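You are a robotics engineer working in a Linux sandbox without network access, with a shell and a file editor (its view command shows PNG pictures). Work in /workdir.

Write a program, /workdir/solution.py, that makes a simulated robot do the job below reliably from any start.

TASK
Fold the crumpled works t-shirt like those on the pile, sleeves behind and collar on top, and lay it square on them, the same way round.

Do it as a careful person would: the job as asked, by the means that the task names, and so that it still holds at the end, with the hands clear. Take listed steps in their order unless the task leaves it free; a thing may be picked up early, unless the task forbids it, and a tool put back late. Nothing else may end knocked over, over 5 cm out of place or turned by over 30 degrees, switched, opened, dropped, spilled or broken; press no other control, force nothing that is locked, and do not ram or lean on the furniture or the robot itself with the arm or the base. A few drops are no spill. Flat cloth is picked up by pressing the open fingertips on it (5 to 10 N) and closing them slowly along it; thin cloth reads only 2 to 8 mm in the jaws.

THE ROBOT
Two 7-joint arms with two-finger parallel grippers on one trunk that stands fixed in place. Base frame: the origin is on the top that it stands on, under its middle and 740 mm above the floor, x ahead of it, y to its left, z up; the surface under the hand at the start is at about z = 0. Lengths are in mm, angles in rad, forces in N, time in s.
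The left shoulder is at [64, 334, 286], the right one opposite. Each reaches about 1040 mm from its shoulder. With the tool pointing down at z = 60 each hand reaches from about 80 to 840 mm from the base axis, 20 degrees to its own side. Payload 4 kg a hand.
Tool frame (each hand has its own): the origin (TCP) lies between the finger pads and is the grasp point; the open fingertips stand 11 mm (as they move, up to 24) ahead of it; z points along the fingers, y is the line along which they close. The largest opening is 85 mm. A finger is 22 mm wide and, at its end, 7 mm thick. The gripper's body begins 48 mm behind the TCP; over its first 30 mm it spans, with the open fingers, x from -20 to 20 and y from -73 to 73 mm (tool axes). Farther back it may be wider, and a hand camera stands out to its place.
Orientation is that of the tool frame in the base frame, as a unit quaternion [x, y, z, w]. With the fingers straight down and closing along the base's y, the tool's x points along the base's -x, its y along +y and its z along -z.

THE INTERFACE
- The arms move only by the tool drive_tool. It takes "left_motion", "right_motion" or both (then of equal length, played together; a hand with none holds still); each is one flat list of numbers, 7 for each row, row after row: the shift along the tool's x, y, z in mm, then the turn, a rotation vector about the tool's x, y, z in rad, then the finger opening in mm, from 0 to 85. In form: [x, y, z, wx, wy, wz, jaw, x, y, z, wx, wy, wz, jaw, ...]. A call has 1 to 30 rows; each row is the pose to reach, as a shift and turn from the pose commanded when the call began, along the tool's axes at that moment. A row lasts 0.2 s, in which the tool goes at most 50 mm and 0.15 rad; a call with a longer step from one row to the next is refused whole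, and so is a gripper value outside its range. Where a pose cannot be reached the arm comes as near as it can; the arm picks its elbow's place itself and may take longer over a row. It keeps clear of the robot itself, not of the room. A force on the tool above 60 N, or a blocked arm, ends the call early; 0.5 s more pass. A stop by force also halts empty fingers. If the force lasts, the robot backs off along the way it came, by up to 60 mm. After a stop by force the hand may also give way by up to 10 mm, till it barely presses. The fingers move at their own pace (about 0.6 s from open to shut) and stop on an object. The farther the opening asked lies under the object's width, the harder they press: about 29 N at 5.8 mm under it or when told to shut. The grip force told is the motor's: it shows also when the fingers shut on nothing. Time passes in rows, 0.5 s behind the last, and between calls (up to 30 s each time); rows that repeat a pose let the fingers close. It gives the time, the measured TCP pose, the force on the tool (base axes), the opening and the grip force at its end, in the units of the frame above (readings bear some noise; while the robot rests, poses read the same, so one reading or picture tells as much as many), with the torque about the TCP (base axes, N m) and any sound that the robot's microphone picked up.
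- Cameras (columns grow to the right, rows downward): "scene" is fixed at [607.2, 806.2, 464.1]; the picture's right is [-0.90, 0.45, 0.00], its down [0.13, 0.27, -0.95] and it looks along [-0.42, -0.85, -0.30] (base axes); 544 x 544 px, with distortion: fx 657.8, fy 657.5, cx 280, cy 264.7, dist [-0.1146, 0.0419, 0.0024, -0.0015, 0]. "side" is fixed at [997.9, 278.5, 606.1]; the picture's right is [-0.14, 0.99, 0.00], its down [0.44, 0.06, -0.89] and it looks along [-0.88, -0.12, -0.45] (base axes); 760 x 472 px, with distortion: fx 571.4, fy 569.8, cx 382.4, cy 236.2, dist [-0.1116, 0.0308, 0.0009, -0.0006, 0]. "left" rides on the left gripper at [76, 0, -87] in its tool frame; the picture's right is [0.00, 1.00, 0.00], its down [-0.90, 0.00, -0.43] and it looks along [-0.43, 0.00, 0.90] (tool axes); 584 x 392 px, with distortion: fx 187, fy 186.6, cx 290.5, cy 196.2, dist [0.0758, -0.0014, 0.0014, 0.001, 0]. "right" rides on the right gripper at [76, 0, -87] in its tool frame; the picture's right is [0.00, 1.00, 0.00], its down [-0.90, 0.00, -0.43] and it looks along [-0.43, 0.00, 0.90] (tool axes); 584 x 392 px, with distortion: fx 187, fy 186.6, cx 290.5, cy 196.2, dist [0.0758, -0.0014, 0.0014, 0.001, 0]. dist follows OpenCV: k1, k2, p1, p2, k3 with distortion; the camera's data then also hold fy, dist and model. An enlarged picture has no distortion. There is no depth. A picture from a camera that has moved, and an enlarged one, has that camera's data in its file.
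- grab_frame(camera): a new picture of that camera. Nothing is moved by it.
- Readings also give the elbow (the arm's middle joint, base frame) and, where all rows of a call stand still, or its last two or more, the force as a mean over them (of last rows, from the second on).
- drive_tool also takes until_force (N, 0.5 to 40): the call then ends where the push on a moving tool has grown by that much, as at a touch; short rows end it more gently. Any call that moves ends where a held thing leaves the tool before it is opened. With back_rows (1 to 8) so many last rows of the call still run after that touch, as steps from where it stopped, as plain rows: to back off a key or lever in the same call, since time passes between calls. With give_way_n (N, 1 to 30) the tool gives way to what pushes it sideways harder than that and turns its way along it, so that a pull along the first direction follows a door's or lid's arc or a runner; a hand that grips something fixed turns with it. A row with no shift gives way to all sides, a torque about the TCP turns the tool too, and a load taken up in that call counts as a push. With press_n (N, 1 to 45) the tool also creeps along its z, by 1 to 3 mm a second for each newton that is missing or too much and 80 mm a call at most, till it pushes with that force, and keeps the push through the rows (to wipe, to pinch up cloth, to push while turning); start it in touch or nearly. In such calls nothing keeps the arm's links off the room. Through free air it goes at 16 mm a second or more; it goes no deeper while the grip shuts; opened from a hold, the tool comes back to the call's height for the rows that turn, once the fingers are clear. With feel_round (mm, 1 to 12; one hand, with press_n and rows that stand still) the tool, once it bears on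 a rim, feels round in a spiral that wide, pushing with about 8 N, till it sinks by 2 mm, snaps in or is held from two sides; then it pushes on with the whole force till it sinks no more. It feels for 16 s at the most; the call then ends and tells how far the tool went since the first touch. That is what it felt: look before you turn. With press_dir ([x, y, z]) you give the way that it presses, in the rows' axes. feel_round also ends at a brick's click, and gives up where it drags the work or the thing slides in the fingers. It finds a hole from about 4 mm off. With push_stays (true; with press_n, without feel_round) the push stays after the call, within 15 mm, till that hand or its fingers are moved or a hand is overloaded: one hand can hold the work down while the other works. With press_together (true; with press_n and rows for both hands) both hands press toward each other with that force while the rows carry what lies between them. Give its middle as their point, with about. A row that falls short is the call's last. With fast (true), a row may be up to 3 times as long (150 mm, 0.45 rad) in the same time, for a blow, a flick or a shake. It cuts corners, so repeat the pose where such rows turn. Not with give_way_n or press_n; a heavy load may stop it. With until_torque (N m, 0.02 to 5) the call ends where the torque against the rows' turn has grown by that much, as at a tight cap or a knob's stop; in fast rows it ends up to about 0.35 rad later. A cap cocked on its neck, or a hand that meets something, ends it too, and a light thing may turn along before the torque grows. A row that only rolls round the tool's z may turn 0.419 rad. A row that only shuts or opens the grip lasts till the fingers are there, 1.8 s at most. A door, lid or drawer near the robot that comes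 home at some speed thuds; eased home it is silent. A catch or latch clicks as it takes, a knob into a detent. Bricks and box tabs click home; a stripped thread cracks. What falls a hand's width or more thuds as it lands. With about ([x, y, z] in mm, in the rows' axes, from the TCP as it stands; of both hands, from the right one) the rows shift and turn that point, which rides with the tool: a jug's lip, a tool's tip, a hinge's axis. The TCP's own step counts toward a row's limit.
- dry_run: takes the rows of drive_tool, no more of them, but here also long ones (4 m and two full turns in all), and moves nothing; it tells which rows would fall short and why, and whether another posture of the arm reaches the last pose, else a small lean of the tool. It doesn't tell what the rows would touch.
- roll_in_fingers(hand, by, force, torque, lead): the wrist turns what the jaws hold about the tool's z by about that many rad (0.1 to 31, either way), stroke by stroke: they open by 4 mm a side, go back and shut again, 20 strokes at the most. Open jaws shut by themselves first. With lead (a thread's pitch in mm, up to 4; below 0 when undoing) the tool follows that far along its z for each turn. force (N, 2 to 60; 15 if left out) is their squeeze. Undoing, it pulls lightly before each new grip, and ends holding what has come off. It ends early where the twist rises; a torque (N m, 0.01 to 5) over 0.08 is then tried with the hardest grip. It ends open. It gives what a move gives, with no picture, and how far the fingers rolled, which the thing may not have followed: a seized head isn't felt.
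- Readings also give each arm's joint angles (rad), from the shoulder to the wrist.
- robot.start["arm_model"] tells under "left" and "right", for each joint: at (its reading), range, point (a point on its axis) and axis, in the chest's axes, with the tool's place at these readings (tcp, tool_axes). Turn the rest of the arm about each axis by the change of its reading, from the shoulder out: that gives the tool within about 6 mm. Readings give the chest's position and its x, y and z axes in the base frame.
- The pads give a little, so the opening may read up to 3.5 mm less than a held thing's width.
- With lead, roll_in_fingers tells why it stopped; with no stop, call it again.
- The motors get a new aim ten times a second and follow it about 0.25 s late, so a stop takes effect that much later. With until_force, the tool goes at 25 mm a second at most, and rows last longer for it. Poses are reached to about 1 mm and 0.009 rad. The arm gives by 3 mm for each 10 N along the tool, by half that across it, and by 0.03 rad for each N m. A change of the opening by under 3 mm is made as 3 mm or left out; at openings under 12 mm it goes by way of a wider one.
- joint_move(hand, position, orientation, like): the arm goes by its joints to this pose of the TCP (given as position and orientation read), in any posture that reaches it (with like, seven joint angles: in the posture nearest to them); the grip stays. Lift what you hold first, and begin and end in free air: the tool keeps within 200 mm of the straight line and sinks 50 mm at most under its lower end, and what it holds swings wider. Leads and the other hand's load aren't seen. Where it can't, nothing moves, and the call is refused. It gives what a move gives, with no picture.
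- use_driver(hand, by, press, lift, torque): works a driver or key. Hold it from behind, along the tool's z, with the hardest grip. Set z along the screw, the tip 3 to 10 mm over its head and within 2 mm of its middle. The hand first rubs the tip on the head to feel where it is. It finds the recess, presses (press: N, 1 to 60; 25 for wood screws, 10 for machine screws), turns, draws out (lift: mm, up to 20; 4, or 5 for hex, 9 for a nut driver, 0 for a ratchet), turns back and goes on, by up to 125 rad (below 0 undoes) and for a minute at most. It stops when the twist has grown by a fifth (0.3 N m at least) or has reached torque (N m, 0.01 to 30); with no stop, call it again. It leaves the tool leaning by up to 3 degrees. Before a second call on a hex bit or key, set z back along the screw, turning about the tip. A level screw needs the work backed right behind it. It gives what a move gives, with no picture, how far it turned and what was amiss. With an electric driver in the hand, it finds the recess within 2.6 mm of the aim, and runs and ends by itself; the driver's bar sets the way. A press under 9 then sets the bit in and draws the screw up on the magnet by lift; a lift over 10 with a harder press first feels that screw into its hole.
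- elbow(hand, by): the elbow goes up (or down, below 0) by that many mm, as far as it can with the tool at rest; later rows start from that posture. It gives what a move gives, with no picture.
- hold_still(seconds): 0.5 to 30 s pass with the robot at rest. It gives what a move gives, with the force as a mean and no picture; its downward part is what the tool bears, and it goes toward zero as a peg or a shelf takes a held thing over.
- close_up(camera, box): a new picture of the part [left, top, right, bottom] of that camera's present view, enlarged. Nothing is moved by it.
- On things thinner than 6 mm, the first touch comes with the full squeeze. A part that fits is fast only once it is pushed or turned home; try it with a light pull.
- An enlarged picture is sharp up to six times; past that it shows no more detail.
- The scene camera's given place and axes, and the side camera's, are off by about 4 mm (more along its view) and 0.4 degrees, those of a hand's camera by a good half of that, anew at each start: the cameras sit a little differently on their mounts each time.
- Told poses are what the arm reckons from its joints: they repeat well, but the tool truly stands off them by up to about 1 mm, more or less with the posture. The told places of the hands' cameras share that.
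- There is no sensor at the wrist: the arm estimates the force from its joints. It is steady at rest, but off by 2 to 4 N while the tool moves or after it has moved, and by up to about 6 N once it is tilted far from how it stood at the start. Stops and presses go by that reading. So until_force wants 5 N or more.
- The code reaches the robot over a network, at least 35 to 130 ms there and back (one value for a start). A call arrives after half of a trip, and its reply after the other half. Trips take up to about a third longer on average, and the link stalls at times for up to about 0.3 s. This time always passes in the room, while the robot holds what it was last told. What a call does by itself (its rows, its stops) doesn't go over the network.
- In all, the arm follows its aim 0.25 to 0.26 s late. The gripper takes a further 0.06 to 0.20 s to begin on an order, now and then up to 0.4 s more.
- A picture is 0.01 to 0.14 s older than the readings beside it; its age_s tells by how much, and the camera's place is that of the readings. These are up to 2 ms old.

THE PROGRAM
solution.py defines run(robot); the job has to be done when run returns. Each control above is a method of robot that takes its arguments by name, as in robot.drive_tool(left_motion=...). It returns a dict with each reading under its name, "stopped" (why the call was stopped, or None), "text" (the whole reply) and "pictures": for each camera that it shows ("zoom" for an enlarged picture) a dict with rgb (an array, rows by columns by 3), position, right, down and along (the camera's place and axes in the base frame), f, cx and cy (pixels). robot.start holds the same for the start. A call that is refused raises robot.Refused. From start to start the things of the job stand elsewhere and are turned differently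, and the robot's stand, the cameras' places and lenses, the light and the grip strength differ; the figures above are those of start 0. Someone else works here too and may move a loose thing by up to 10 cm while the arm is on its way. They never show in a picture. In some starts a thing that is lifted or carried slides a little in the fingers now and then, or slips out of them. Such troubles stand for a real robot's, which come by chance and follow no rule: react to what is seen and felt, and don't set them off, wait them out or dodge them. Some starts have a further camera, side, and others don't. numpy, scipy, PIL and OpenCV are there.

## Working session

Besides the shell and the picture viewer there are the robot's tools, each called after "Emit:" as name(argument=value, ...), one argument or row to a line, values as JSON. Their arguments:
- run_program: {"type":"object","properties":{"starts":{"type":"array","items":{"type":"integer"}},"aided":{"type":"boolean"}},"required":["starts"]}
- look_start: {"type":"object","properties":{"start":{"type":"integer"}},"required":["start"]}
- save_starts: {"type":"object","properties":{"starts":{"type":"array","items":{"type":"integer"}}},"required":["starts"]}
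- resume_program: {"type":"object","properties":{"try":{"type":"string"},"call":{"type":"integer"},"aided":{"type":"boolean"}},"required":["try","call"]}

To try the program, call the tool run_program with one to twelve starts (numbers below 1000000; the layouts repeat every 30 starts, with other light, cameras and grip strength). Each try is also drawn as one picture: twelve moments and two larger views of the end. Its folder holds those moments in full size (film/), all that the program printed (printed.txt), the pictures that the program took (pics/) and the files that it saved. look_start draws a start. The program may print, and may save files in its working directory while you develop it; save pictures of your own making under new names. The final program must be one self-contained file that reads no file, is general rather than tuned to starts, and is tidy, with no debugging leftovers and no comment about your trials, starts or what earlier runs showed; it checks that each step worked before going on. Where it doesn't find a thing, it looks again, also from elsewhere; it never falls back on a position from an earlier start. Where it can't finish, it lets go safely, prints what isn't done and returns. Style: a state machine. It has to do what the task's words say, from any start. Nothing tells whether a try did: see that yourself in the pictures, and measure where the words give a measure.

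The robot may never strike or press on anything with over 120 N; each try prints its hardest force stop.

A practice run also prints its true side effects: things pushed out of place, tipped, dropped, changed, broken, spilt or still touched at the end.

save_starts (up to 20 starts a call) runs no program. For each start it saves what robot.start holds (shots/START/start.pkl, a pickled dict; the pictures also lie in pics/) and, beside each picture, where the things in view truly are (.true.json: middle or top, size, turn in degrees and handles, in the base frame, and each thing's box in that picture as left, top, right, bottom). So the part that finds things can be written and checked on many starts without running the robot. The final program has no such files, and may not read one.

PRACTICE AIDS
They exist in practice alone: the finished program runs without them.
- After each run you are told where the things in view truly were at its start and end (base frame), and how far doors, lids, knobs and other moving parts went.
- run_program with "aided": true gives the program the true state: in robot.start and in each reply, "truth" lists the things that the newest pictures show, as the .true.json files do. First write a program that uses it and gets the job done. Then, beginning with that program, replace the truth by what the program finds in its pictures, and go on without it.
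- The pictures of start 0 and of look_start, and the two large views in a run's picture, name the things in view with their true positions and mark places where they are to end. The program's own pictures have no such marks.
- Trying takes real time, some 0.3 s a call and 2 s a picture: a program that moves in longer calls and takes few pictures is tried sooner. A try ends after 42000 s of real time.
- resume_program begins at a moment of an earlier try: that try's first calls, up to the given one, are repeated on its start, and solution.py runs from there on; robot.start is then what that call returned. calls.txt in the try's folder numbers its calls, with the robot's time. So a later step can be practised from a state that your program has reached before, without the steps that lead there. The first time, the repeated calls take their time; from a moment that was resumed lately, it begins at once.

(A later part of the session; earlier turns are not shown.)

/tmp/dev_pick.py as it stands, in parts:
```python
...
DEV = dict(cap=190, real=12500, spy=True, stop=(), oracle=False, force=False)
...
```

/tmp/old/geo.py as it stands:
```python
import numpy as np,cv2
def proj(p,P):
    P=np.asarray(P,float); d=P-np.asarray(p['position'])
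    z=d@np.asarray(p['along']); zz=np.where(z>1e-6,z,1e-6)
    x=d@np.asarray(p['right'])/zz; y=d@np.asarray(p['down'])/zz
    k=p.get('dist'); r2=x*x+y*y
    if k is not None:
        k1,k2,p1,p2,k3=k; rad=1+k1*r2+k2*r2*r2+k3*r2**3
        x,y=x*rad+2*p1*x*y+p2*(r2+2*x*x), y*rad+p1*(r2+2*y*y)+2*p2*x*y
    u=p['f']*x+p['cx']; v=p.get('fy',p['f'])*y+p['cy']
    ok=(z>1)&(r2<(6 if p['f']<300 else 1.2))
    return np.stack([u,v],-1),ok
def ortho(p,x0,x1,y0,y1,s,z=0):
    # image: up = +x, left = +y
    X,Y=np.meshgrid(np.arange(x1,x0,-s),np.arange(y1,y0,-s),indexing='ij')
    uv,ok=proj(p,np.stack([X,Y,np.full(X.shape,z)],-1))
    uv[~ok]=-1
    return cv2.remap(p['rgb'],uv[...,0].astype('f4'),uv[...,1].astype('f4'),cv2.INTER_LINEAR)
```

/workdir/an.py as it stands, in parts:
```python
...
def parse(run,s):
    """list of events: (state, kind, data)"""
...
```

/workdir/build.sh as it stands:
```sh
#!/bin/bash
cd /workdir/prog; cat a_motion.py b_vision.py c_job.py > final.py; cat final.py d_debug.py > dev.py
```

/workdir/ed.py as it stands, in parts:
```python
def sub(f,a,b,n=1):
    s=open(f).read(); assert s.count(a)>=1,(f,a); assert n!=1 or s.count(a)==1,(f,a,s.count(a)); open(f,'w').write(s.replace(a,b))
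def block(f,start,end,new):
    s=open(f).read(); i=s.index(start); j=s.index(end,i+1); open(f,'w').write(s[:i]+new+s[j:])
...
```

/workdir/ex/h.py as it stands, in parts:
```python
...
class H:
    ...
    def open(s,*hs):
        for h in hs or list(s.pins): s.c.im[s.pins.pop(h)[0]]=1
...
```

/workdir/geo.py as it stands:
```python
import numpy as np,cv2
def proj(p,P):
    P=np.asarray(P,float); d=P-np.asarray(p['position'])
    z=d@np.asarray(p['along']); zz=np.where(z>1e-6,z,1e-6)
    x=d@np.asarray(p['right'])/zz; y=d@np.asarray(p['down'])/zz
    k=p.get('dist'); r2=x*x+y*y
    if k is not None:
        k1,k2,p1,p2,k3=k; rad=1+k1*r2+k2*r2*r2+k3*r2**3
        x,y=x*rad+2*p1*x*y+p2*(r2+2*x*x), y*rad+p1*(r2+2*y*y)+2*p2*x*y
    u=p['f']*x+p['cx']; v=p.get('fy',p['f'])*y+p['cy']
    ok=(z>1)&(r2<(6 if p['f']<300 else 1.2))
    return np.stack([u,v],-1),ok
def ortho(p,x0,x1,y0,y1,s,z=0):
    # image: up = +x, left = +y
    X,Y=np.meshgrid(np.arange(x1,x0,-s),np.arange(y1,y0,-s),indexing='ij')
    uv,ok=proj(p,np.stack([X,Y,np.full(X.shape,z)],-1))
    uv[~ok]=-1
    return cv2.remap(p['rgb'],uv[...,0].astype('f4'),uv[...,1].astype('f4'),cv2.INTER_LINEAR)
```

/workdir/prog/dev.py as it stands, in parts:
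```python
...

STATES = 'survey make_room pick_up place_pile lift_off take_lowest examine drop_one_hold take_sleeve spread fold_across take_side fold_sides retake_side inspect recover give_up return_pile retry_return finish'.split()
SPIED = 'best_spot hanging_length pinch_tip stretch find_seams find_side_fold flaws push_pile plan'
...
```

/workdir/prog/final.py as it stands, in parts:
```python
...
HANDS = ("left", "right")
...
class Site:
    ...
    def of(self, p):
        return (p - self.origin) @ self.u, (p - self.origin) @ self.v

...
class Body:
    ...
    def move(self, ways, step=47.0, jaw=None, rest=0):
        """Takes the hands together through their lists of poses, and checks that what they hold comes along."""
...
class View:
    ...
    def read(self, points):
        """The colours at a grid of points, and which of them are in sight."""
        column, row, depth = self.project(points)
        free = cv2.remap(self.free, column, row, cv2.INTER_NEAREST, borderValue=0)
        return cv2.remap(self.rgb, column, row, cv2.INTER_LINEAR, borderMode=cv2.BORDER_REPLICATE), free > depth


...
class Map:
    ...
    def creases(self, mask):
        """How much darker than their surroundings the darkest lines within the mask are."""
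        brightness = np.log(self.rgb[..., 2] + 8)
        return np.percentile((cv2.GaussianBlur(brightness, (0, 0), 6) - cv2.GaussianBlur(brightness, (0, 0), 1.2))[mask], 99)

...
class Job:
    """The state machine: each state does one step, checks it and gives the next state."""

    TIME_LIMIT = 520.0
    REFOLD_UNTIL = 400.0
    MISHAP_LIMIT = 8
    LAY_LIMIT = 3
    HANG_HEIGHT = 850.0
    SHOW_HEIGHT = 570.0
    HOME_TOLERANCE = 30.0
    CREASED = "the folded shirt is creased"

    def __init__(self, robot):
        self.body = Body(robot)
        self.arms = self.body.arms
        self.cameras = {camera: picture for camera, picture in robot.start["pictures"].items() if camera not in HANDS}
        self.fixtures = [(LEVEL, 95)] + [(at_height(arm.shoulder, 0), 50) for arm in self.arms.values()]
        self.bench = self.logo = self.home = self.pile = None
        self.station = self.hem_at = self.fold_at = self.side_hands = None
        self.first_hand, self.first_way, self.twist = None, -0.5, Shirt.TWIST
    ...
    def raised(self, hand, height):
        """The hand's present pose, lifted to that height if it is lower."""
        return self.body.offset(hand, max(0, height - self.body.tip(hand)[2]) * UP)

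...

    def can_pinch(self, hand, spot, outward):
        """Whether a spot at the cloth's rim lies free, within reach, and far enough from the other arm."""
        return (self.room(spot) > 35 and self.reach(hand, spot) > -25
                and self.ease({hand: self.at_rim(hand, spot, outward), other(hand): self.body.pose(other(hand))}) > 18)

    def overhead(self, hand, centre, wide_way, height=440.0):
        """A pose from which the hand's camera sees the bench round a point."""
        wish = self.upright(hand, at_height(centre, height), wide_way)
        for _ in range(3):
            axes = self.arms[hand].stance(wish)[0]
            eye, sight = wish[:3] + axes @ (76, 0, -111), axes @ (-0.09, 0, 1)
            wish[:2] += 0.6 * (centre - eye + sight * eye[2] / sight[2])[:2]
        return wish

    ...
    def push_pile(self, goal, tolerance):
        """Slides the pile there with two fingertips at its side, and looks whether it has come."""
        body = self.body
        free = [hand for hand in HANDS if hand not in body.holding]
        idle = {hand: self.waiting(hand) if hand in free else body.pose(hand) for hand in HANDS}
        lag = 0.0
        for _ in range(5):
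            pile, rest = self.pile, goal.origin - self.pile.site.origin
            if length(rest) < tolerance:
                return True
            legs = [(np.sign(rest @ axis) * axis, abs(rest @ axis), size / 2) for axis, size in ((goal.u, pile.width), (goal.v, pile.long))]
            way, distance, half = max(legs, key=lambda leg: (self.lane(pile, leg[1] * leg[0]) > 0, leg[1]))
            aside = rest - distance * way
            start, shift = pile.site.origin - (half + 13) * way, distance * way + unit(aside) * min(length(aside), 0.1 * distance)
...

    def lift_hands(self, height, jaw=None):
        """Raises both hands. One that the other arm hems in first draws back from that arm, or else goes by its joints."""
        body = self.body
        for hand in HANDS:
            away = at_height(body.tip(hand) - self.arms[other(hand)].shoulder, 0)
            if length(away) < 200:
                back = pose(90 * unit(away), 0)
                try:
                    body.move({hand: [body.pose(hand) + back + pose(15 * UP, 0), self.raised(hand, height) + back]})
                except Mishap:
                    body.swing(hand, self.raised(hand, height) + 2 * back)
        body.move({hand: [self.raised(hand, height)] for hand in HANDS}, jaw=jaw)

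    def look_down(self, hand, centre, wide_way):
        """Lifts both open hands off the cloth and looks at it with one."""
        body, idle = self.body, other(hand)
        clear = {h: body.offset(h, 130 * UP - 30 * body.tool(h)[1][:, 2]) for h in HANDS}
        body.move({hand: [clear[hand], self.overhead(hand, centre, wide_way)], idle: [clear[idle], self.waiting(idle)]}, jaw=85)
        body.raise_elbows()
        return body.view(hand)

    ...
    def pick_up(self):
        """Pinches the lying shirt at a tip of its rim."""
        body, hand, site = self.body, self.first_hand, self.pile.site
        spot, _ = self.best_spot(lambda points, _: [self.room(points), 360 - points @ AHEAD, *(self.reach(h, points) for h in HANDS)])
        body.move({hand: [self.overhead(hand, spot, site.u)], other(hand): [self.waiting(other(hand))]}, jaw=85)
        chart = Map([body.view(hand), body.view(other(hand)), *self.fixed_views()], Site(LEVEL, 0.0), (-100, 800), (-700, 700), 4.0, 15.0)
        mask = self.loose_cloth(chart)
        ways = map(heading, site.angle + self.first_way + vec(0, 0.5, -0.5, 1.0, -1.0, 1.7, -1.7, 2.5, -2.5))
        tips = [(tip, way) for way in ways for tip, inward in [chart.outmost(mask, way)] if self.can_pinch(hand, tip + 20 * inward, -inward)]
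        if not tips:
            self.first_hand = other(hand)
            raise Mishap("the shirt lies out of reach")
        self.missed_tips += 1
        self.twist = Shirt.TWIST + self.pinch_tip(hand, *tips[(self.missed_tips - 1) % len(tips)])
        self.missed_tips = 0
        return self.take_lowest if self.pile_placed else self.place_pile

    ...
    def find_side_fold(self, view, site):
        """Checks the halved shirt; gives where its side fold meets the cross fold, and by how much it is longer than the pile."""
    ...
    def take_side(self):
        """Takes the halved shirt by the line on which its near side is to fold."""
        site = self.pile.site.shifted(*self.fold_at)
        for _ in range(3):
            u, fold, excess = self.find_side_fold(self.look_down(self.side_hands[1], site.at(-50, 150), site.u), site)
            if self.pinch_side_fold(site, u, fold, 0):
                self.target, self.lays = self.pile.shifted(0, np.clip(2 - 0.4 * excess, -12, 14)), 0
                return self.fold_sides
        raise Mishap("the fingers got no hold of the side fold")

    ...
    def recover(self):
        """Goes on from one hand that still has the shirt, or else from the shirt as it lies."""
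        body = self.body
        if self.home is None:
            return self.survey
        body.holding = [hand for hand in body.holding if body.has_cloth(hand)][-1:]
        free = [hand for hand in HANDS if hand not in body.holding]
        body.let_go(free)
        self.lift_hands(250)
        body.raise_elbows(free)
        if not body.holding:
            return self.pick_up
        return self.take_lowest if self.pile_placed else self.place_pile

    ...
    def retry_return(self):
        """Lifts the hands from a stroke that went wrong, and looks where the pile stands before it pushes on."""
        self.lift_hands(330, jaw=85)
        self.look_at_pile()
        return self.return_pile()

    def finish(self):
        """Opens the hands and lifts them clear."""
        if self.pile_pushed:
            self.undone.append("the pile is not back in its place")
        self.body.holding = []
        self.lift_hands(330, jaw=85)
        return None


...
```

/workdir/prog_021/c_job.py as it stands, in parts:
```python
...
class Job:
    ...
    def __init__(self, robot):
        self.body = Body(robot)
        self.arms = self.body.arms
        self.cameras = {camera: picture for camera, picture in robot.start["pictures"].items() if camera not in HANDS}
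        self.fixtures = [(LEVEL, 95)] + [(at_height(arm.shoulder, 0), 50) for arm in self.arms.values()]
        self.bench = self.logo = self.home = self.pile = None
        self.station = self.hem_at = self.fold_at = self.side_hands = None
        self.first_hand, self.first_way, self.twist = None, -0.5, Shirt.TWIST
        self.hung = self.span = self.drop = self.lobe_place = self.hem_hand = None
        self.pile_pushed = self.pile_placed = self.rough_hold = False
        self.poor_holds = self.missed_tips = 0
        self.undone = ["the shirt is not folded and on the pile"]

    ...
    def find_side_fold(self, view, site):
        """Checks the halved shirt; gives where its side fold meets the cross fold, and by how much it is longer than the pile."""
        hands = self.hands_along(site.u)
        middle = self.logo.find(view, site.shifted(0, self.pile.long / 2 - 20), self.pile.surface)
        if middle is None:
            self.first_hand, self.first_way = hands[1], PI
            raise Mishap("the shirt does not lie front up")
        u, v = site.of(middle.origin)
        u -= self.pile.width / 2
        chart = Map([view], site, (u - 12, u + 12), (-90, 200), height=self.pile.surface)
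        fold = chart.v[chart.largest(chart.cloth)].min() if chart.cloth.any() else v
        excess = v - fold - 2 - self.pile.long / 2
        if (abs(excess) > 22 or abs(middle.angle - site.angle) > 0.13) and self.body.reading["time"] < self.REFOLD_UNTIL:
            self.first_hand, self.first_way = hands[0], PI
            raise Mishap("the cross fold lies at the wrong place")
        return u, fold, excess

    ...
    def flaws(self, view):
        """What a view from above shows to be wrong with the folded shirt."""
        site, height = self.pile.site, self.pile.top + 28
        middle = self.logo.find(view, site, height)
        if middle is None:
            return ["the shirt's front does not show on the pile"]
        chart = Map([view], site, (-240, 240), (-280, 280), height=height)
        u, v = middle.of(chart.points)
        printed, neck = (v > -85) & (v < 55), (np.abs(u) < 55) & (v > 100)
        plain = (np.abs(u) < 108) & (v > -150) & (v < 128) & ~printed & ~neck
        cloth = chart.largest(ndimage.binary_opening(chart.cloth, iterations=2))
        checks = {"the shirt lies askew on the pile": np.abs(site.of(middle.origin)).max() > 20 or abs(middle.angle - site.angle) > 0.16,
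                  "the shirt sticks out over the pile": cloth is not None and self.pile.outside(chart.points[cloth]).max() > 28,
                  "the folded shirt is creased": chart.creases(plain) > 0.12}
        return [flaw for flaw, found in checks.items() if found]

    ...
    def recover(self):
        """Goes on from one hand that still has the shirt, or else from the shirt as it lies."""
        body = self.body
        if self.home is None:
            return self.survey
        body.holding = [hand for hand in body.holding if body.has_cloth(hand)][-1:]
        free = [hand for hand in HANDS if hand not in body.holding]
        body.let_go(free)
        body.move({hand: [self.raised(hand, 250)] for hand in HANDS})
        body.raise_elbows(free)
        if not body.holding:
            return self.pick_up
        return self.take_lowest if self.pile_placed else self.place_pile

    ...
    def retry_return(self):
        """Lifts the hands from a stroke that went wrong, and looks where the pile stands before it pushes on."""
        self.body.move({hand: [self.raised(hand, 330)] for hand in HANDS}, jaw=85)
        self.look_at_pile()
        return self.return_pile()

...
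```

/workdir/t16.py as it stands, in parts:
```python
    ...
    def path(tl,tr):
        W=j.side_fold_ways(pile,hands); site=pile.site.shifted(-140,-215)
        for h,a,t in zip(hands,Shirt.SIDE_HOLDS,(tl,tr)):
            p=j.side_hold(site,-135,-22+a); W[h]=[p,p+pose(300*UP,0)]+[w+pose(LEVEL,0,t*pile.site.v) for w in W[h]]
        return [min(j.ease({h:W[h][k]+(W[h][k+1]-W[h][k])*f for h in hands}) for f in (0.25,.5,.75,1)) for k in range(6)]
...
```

```bash
cd /workdir; cp prog/c_job.py /tmp/c_job_retake.py; cat > /tmp/e.py <<'EOF'
import sys; sys.path.insert(0,'/workdir')
from ed import *
new=open(C).read(); old=open('prog_021/c_job.py').read()
def piece(s,a,b): i=s.index(a); return s[i:s.index(b,i+1)]
open(C,'w').write(old)
sub(C,'    def overhead(',piece(new,'    def can_pinch(','    def overhead(')+'    def overhead(')
sub(C,'    def look_down(',piece(new,'    def lift_hands(','    def look_down(')+'    def look_down(')
block(C,'        tips = [(tip, way) for way in ways','        if not tips:',piece(new,'        tips = [(tip, way) for way in ways','        if not tips:'))
sub(C,'        body.move({hand: [self.raised(hand, 250)] for hand in HANDS})\n','        self.lift_hands(250)\n')
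sub(C,'        self.body.move({hand: [self.raised(hand, 330)] for hand in HANDS}, jaw=85)\n','        self.lift_hands(330, jaw=85)\n')
sub(C,'        body = self.body\n        body.holding = []\n        body.move({hand: [self.raised(hand, 330)] for hand in HANDS}, jaw=85)\n','        self.body.holding = []\n        self.lift_hands(330, jaw=85)\n')
sub(C,'    HOME_TOLERANCE = 30.0\n','    HOME_TOLERANCE = 30.0\n    FOLD_TOLERANCE = 25.0\n')
sub(C,'self.lobe_place = self.hem_hand = None','self.lobe_place = self.hem_hand = self.excess = None')
sub(C,'(abs(excess) > 22 or','(abs(excess) > self.FOLD_TOLERANCE or')
sub(C,'u, fold, excess = self.find_side_fold(','u, fold, self.excess = self.find_side_fold(')
sub(C,'np.clip(2 - 0.4 * excess, -12, 14)','np.clip(2 - 0.4 * self.excess, -12, 14)')
sub(C,'''        checks = {"the shirt lies askew on the pile": np.abs(site.of(middle.origin)).max() > 20 or abs(middle.angle - site.angle) > 0.16,
''','''        aside, turned = np.abs(site.of(middle.origin)).max(), abs(middle.angle - site.angle)
        checks = {"the shirt lies askew on the pile": aside > self.FOLD_TOLERANCE or turned > 0.16,
                  "the folded shirt is not as long as those on the pile": abs(self.excess) > self.FOLD_TOLERANCE,
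''')
sub(C,'chart.creases(plain) > 0.12','chart.creases(plain) > 0.13')
sub(D,' take_side fold_sides retake_side ',' fold_sides ')
EOF
python3 /tmp/e.py && ./build.sh && diff prog_021/final.py prog/final.py; python3 -m pyflakes prog/final.py 2>&1 | head
```

```text
396c396,397
<         end = points[reach > reach.max() - 5].mean(0)
---
>         ends = points[reach > reach.max() - 5]
>         end = ends[np.argmin(length(ends - ends.mean(0)))]
557a559
>     FOLD_TOLERANCE = 25.0
567c569
<         self.hung = self.span = self.drop = self.lobe_place = self.hem_hand = None
---
>         self.hung = self.span = self.drop = self.lobe_place = self.hem_hand = self.excess = None
680a683,687
>     def can_pinch(self, hand, spot, outward):
>         """Whether a spot at the cloth's rim lies free, within reach, and far enough from the other arm."""
>         return (self.room(spot) > 35 and self.reach(hand, spot) > -25
>                 and self.ease({hand: self.at_rim(hand, spot, outward), other(hand): self.body.pose(other(hand))}) > 18)
> 
911a919,931
>     def lift_hands(self, height, jaw=None):
>         """Raises both hands. One that the other arm hems in first draws back from that arm, or else goes by its joints."""
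>         body = self.body
>         for hand in HANDS:
>             away = at_height(body.tip(hand) - self.arms[other(hand)].shoulder, 0)
>             if length(away) < 200:
>                 back = pose(90 * unit(away), 0)
>                 try:
>                     body.move({hand: [body.pose(hand) + back + pose(15 * UP, 0), self.raised(hand, height) + back]})
>                 except Mishap:
>                     body.swing(hand, self.raised(hand, height) + 2 * back)
>         body.move({hand: [self.raised(hand, height)] for hand in HANDS}, jaw=jaw)
> 
973,974c993
<         tips = [(tip, way) for way in ways for tip, inward in [chart.outmost(mask, way)]
<                 if self.room(tip + 20 * inward) > 35 and self.reach(hand, tip + 20 * inward) > -25]
---
>         tips = [(tip, way) for way in ways for tip, inward in [chart.outmost(mask, way)] if self.can_pinch(hand, tip + 20 * inward, -inward)]
1160c1179
<         if (abs(excess) > 22 or abs(middle.angle - site.angle) > 0.13) and self.body.reading["time"] < self.REFOLD_UNTIL:
---
>         if (abs(excess) > self.FOLD_TOLERANCE or abs(middle.angle - site.angle) > 0.13) and self.body.reading["time"] < self.REFOLD_UNTIL:
1169c1188
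<             u, fold, excess = self.find_side_fold(self.look_down(hands[1], site.at(-50, 150), site.u), site)
---
>             u, fold, self.excess = self.find_side_fold(self.look_down(hands[1], site.at(-50, 150), site.u), site)
1176c1195
<         ways = self.side_fold_ways(self.pile.shifted(0, np.clip(2 - 0.4 * excess, -12, 14)), hands)
---
>         ways = self.side_fold_ways(self.pile.shifted(0, np.clip(2 - 0.4 * self.excess, -12, 14)), hands)
1195c1214,1216
<         checks = {"the shirt lies askew on the pile": np.abs(site.of(middle.origin)).max() > 20 or abs(middle.angle - site.angle) > 0.16,
---
>         aside, turned = np.abs(site.of(middle.origin)).max(), abs(middle.angle - site.angle)
>         checks = {"the shirt lies askew on the pile": aside > self.FOLD_TOLERANCE or turned > 0.16,
>                   "the folded shirt is not as long as those on the pile": abs(self.excess) > self.FOLD_TOLERANCE,
1197c1218
<                   "the folded shirt is creased": chart.creases(plain) > 0.12}
---
>                   "the folded shirt is creased": chart.creases(plain) > 0.13}
1232c1253
<         body.move({hand: [self.raised(hand, 250)] for hand in HANDS})
---
>         self.lift_hands(250)
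1257c1278
<         self.body.move({hand: [self.raised(hand, 330)] for hand in HANDS}, jaw=85)
---
>         self.lift_hands(330, jaw=85)
1265,1267c1286,1287
<         body = self.body
<         body.holding = []
<         body.move({hand: [self.raised(hand, 330)] for hand in HANDS}, jaw=85)
---
>         self.body.holding = []
>         self.lift_hands(330, jaw=85)
python3.13: No module named pyflakes
```

```bash
cd /workdir; cp prog/final.py solution.py; mkdir -p prog_022; cp prog/*.py prog_022/
(nohup python3 -u sim/mock.py solution.py 13 2 > /tmp/f13.txt 2>&1 &) ; (nohup python3 -u sim/mock.py solution.py 28 1 > /tmp/f28.txt 2>&1 &)
python3 - <<'EOF'
import ast,re
s=open('/workdir/solution.py').read(); t=ast.parse(s)
names=[n.name for n in ast.walk(t) if isinstance(n,(ast.FunctionDef,ast.ClassDef))]
print('defined but unused:',[n for n in set(names) if len(re.findall(r'\b'+n+r'\b',s))<2])
print('constants unused:',[n for n in set(re.findall(r'\b[A-Z_]{3,}\b',s)) if len(re.findall(r'\b'+n+r'\b',s))<2])
print('file/aid use:',re.findall(r'\bopen\(|imwrite|imread|pickle|truth|DEV|np\.load|np\.save',s))
print('prints:',re.findall(r'print\(.*',s)); print('comments:',re.findall(r'#.*',s))
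EOF
```

```text
defined but unused: []
constants unused: ['INTER_NEAREST', 'TM_CCOEFF_NORMED', 'BORDER_CONSTANT', 'BORDER_REPLICATE', 'INTER_LINEAR']
file/aid use: []
prints: ['print("Set back:", mishap)', 'print("Not done: " + "; ".join(self.undone) if self.undone else "The shirt lies folded on the pile.")', 'print("To be folded again:", "; ".join(flaws))']
comments: ['# how far each pixel sees before it meets the robot', '# heights, and how far it stands before the back edge there', "# between the pinches at a sleeve's tip and at the opposite corner of the hem", '# between the pinches at the tips of both sleeves', '# how far the hem hangs under the held sleeves', '# from an armpit to the cross fold', "# from the line between the sleeves' tips to the cross fold", '# how far the collar hangs under the held cross fold', '# from the cross fold to the pinches on the side fold', '# how far the far sleeve hangs under the held side fold', '# from the side to which its bulk hangs to the camera of a hand that holds a tip, in rad', '# Room and reach', '# The ways of the three drapes', '# Steps that several states use', '# States']
```

Emit:
run_program(
  starts=[522500,29],
  aided=true,
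)

```text
start 522500: the program ran to its end; ended at 39 s after 20 calls; force stops 0; side effects: none; picture: runs/024_start522500/film.png
truly, at the start (base frame, mm): works t-shirt middle [125.0, 127.0, 45.0], its own corners (two of the hem, then the upper outer ends) [[122.0, 115.0, 55.0], [211.0, 134.0, 1.0], [146.0, 111.0, 1.0], [129.0, 253.0, 1.0]], the middle of its top edge [131.0, 165.0, 4.0], 13% lying open
truly, at the end (base frame, mm): works t-shirt middle [125.0, 127.0, 45.0], its own corners (two of the hem, then the upper outer ends) [[122.0, 115.0, 55.0], [211.0, 134.0, 1.0], [146.0, 111.0, 1.0], [129.0, 253.0, 1.0]], the middle of its top edge [131.0, 165.0, 4.0], 13% lying open
Not done: the shirt is not folded and on the pile; no pile was found

start 29: the program ran to its end; ended at 45 s after 19 calls; force stops 0; side effects: none; picture: runs/024_start29/film.png
truly, at the start (base frame, mm): works t-shirt middle [144.0, 125.0, 45.0], its own corners (two of the hem, then the upper outer ends) [[133.0, 121.0, 55.0], [192.0, 53.0, 1.0], [141.0, 99.0, 1.0], [257.0, 182.0, 1.0]], the middle of its top edge [181.0, 138.0, 4.0], 13% lying open; folded works t-shirt middle [123.0, 626.0, 29.0], turned 91.0 degrees
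truly, at the end (base frame, mm): works t-shirt middle [144.0, 125.0, 45.0], its own corners (two of the hem, then the upper outer ends) [[133.0, 121.0, 55.0], [192.0, 53.0, 1.0], [141.0, 99.0, 1.0], [257.0, 182.0, 1.0]], the middle of its top edge [181.0, 138.0, 4.0], 13% lying open; folded works t-shirt middle [123.0, 626.0, 29.0], turned 91.0 degrees; folded works t-shirt middle [106.0, 632.0, 9.0], turned 89.0 degrees
Not done: the shirt is not folded and on the pile; there is no place for the pile at which both hands reach it
```

```bash
cd /workdir; for i in $(seq 56); do if grep -q '^end t' /tmp/f13.txt && grep -q '^end t' /tmp/f28.txt; then break; fi; sleep 10; done; for f in /tmp/f13.txt /tmp/f28.txt; do echo "--- $f"; grep -v '^!!' $f | cut -c1-160 | tail; done; cmp solution.py prog/final.py && echo same
```

```text
--- /tmp/f13.txt
Set back: the cross fold lies at the wrong place
To be folded again: the shirt lies askew on the pile; the shirt sticks out over the pile
Set back: the tip of the cloth lies out of reach
--- /tmp/f28.txt
same
```

```bash
cd /workdir; for i in $(seq 56); do if grep -q '^end t' /tmp/f13.txt && grep -q '^end t' /tmp/f28.txt; then break; fi; sleep 10; done; for f in /tmp/f13.txt /tmp/f28.txt; do echo "--- $f"; grep -v '^!!' $f | cut -c1-160 | tail; tail -1 $f | cut -c1-100; done; pgrep -af mock.py
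```

```text
--- /tmp/f13.txt
Set back: the cross fold lies at the wrong place
To be folded again: the shirt lies askew on the pile; the shirt sticks out over the pile
Set back: the tip of the cloth lies out of reach
Not done: the shirt is not folded and on the pile
end t=568 real=893
end t=568 real=893
--- /tmp/f28.txt
Not done: the shirt is not folded and on the pile
end t=576 real=889
end t=576 real=889
```

```bash
cd /workdir; cp /tmp/mock/28_1/film.png /tmp/film28_new.png
cat prog_021/final.py prog/d_debug.py > /tmp/dev021.py
TAG=old SET='DEV["cap"]=230' python3 -u sim/mock.py /tmp/dev021.py 28 1 aided > /tmp/o28.txt 2>&1 &
TAG=new SET='DEV["cap"]=230' python3 -u sim/mock.py prog/dev.py 28 1 aided > /tmp/n28.txt 2>&1 &
wait; for f in /tmp/o28.txt /tmp/n28.txt; do echo "--- $f"; grep 'HELD {.\+}\|^==\|ORACLE\|Set back\|Not done\|lies folded\|hanging\|Error\|CAPPED\|pinch_tip' $f | sed 's/ span=None.*//; s/ span=[0-9.]* drop=.*holding.*//' | uniq | cut -c1-175 | tail -48; done
```

```text
--- /tmp/o28.txt
== survey t=0.0
== make_room t=38.7
== pick_up t=38.7
  pinch_tip(left, [ 177.56 -300.44    0.  ], [ 0.5  -0.87  0.  ]) -> 0.000
== place_pile t=50.5
  HELD {'left': [[-111, -347]]}
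== take_lowest t=90.5
  HELD {'left': [[-111, -347]]}
  hanging_length(left) -> 489.8
  pinch_tip(right, [380. 130.   0.], [ 0.03 -1.   -0.  ]) -> 1.087
== examine t=120.9
  HELD {'left': [[-111, -347]], 'right': [[343, -155]]}
  ORACLE near [[298. 403. 572. 214.] [537. 537.  12. 557.]] drop [276. 361.   1. 207.] vision drop_one_hold truth drop_one_hold span=544 drop=None at=None
== drop_one_hold t=127.8
  HELD {'left': [[-111, -347]], 'right': [[343, -155]]}
== take_lowest t=130.9
  HELD {'right': [[343, -155]]}
  hanging_length(right) -> 744.1
  pinch_tip(left, [370. 170.   0.], [-0.17  0.99 -0.  ]) -> -0.491
== examine t=155.6
  HELD {'left': [[-311, -237], [-192, -640], [-338, -206]], 'right': [[343, -155]]}
  ORACLE near [[ 29. 417. 720.  40.] [733. 582.  11. 692.]] drop [-15. 341.  -6. -14.] vision drop_one_hold truth drop_one_hold span=695 drop=None at=None
== drop_one_hold t=163.4
  HELD {'left': [[-311, -237], [-192, -640], [-338, -206]], 'right': [[343, -155]]}
== take_lowest t=166.6
  HELD {'right': [[343, -155]]}
  hanging_length(right) -> 774.2
  pinch_tip(left, [370. 170.   0.], [-0.17  0.99 -0.  ]) -> -0.671
== examine t=195.3
  HELD {'left': [[-172, -642]], 'right': [[343, -155]]}
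  ORACLE near [[ 18. 356. 759. 487.] [774. 580.  12. 682.]] drop [ 15. 254.  -9. 426.] vision take_sleeve truth take_sleeve span=752 drop=455.0 at=145.0
== take_sleeve t=203.7
  HELD {'left': [[-172, -642]], 'right': [[343, -155]]}
  pinch_tip(left, [425. 400.   0.], [0.91 0.41 0.  ]) -> 0.000
== examine t=222.0
  HELD {'left': [[-37, -643]], 'right': [[343, -155]]}
  ORACLE near [[ 97. 242. 705. 520.] [759. 604.  12. 687.]] drop [ 87. 195. -11. 472.] vision take_sleeve truth take_sleeve span=699 drop=495.0 at=165.0
== take_sleeve t=230.1
CAPPED
--- /tmp/n28.txt
== survey t=0.0
== make_room t=37.1
== pick_up t=37.1
  pinch_tip(left, [ 176. -300.    0.], [ 0.5  -0.87  0.  ]) -> 0.000
== place_pile t=49.3
  HELD {'left': [[-111, -347]]}
== take_lowest t=89.5
  HELD {'left': [[-111, -347]]}
  hanging_length(left) -> 494.8
  pinch_tip(right, [380. 130.   0.], [ 0.03 -1.   -0.  ]) -> 0.989
== examine t=120.1
  HELD {'left': [[-111, -347]], 'right': [[287, -176], [201, -655], [318, -244], [310, -175]]}
  ORACLE near [[278. 449. 468. 226.] [285.  56.  27. 458.]] drop [167. -38.   1. 211.] vision drop_one_hold truth drop_one_hold span=427 drop=None at=None
== drop_one_hold t=126.0
  HELD {'left': [[-111, -347]], 'right': [[287, -176], [201, -655], [318, -244], [310, -175]]}
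== take_lowest t=128.9
  HELD {'right': [[287, -176], [201, -655], [318, -244], [310, -175]]}
  hanging_length(right) -> 614.1
  pinch_tip(left, [370. 170.   0.], [-0.17  0.99 -0.  ]) -> -0.416
== examine t=154.0
  HELD {'left': [[-343, -171]], 'right': [[287, -176], [201, -655], [318, -244], [310, -175]]}
  ORACLE near [[440. 639. 672.  11.] [319.  54.  25. 650.]] drop [186. -46.  -6. -11.] vision drop_one_hold truth drop_one_hold span=632 drop=None at=None
== drop_one_hold t=162.2
  HELD {'left': [[-343, -171]], 'right': [[287, -176], [201, -655], [318, -244], [310, -175]]}
== take_lowest t=166.2
  HELD {'left': [[-343, -171]]}
  hanging_length(left) -> 735.1
  pinch_tip(right, [420. 110.   0.], [ 0.03 -1.   -0.  ]) -> 1.254
== examine t=198.0
  HELD {'left': [[-343, -171]], 'right': [[330, -173]]}
  ORACLE near [[504. 732. 727.  11.] [733. 485.  20. 705.]] drop [479. 465.   1.  -9.] vision spread truth spread span=697 drop=465.0 at=None
== spread t=205.3
  HELD {'left': [[-343, -171]], 'right': [[330, -173]]}
== fold_across t=223.9
== fold_sides t=246.7
== inspect t=274.9
== return_pile t=278.9
== finish t=314.6
The shirt lies folded on the pile.
```

View /tmp/film28_new.png

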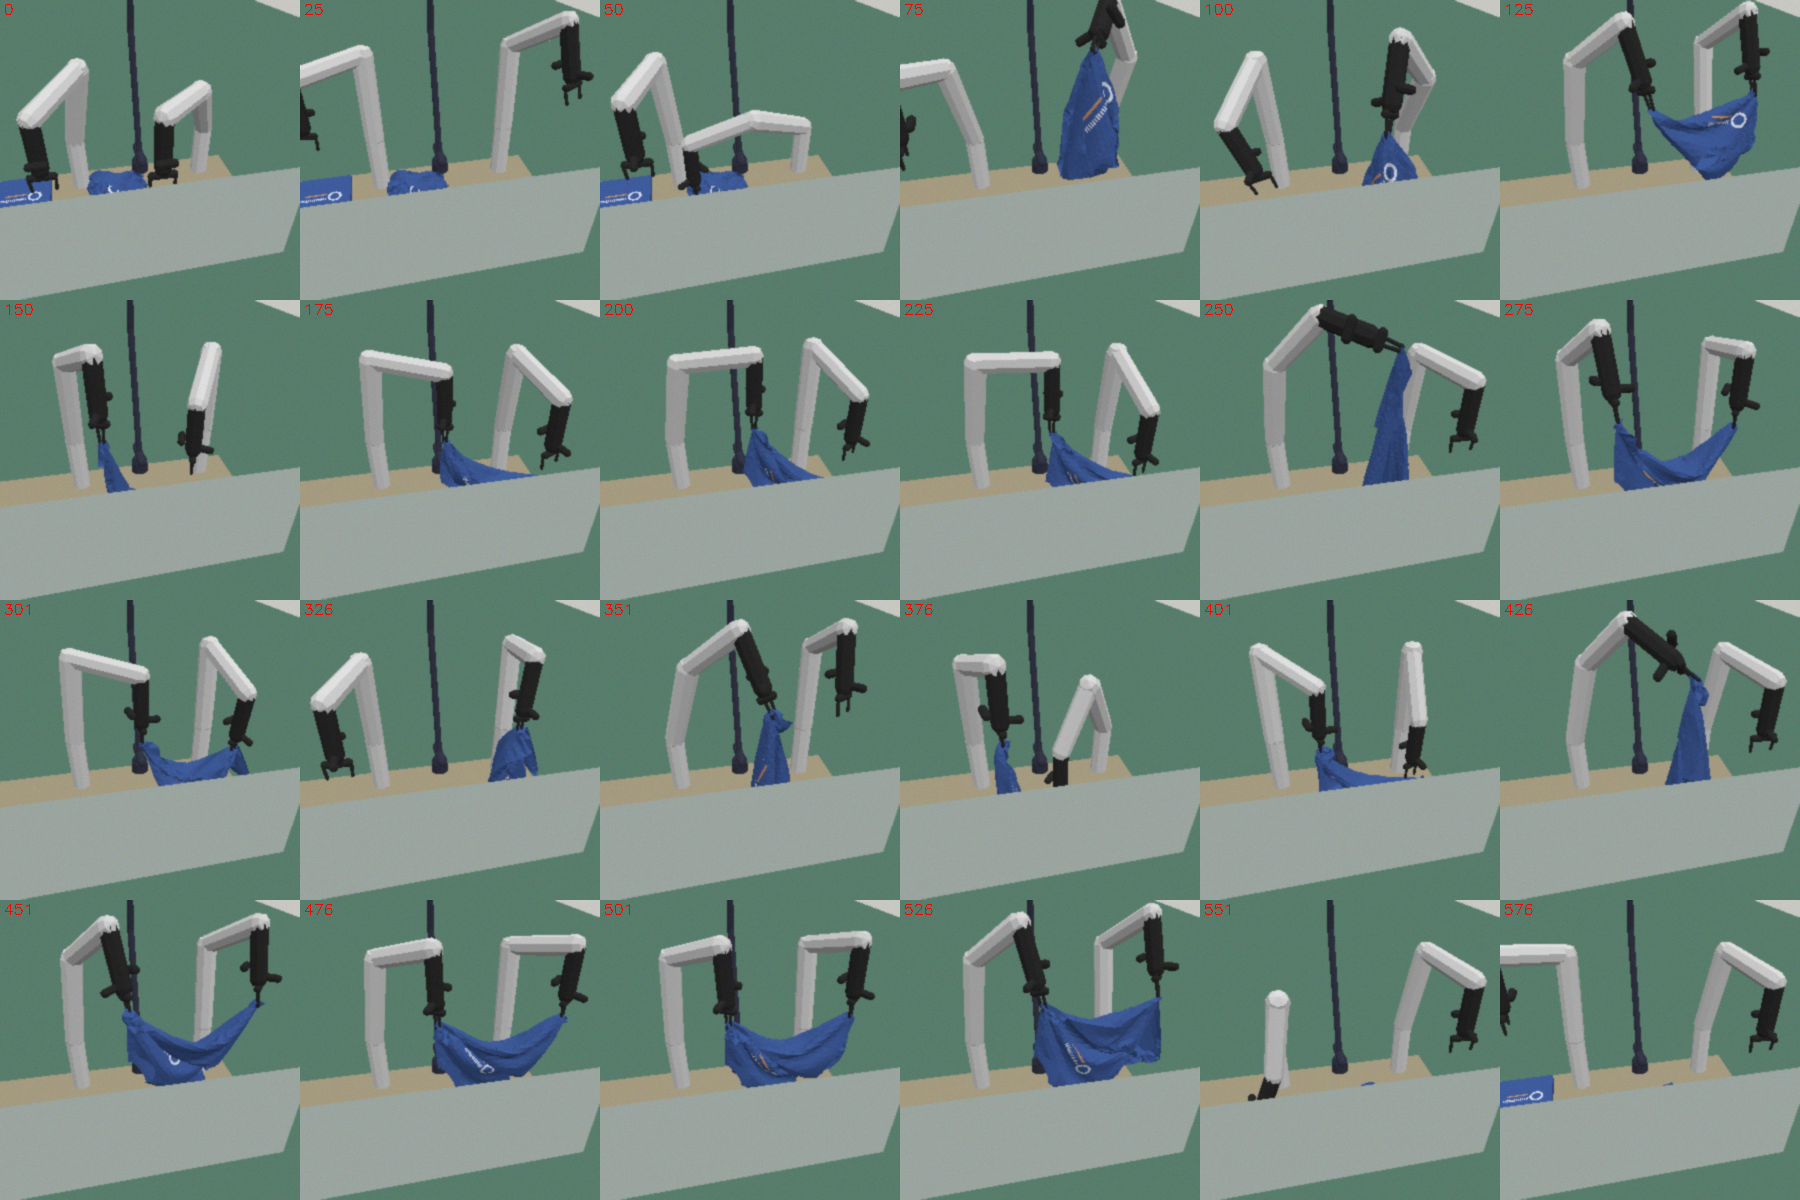

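```bash
cd /workdir; cmp solution.py prog/final.py && cmp solution.py runs/024_start29/solution.py && python3 -m py_compile solution.py && echo "solution.py = clean final, as run in 024"; grep -c slipped runs/019_*/printed.txt runs/020_*/printed.txt runs/021_*/printed.txt | grep -v ':0'
```

```text
solution.py = clean final, as run in 024
runs/020_start137151/printed.txt:1
```

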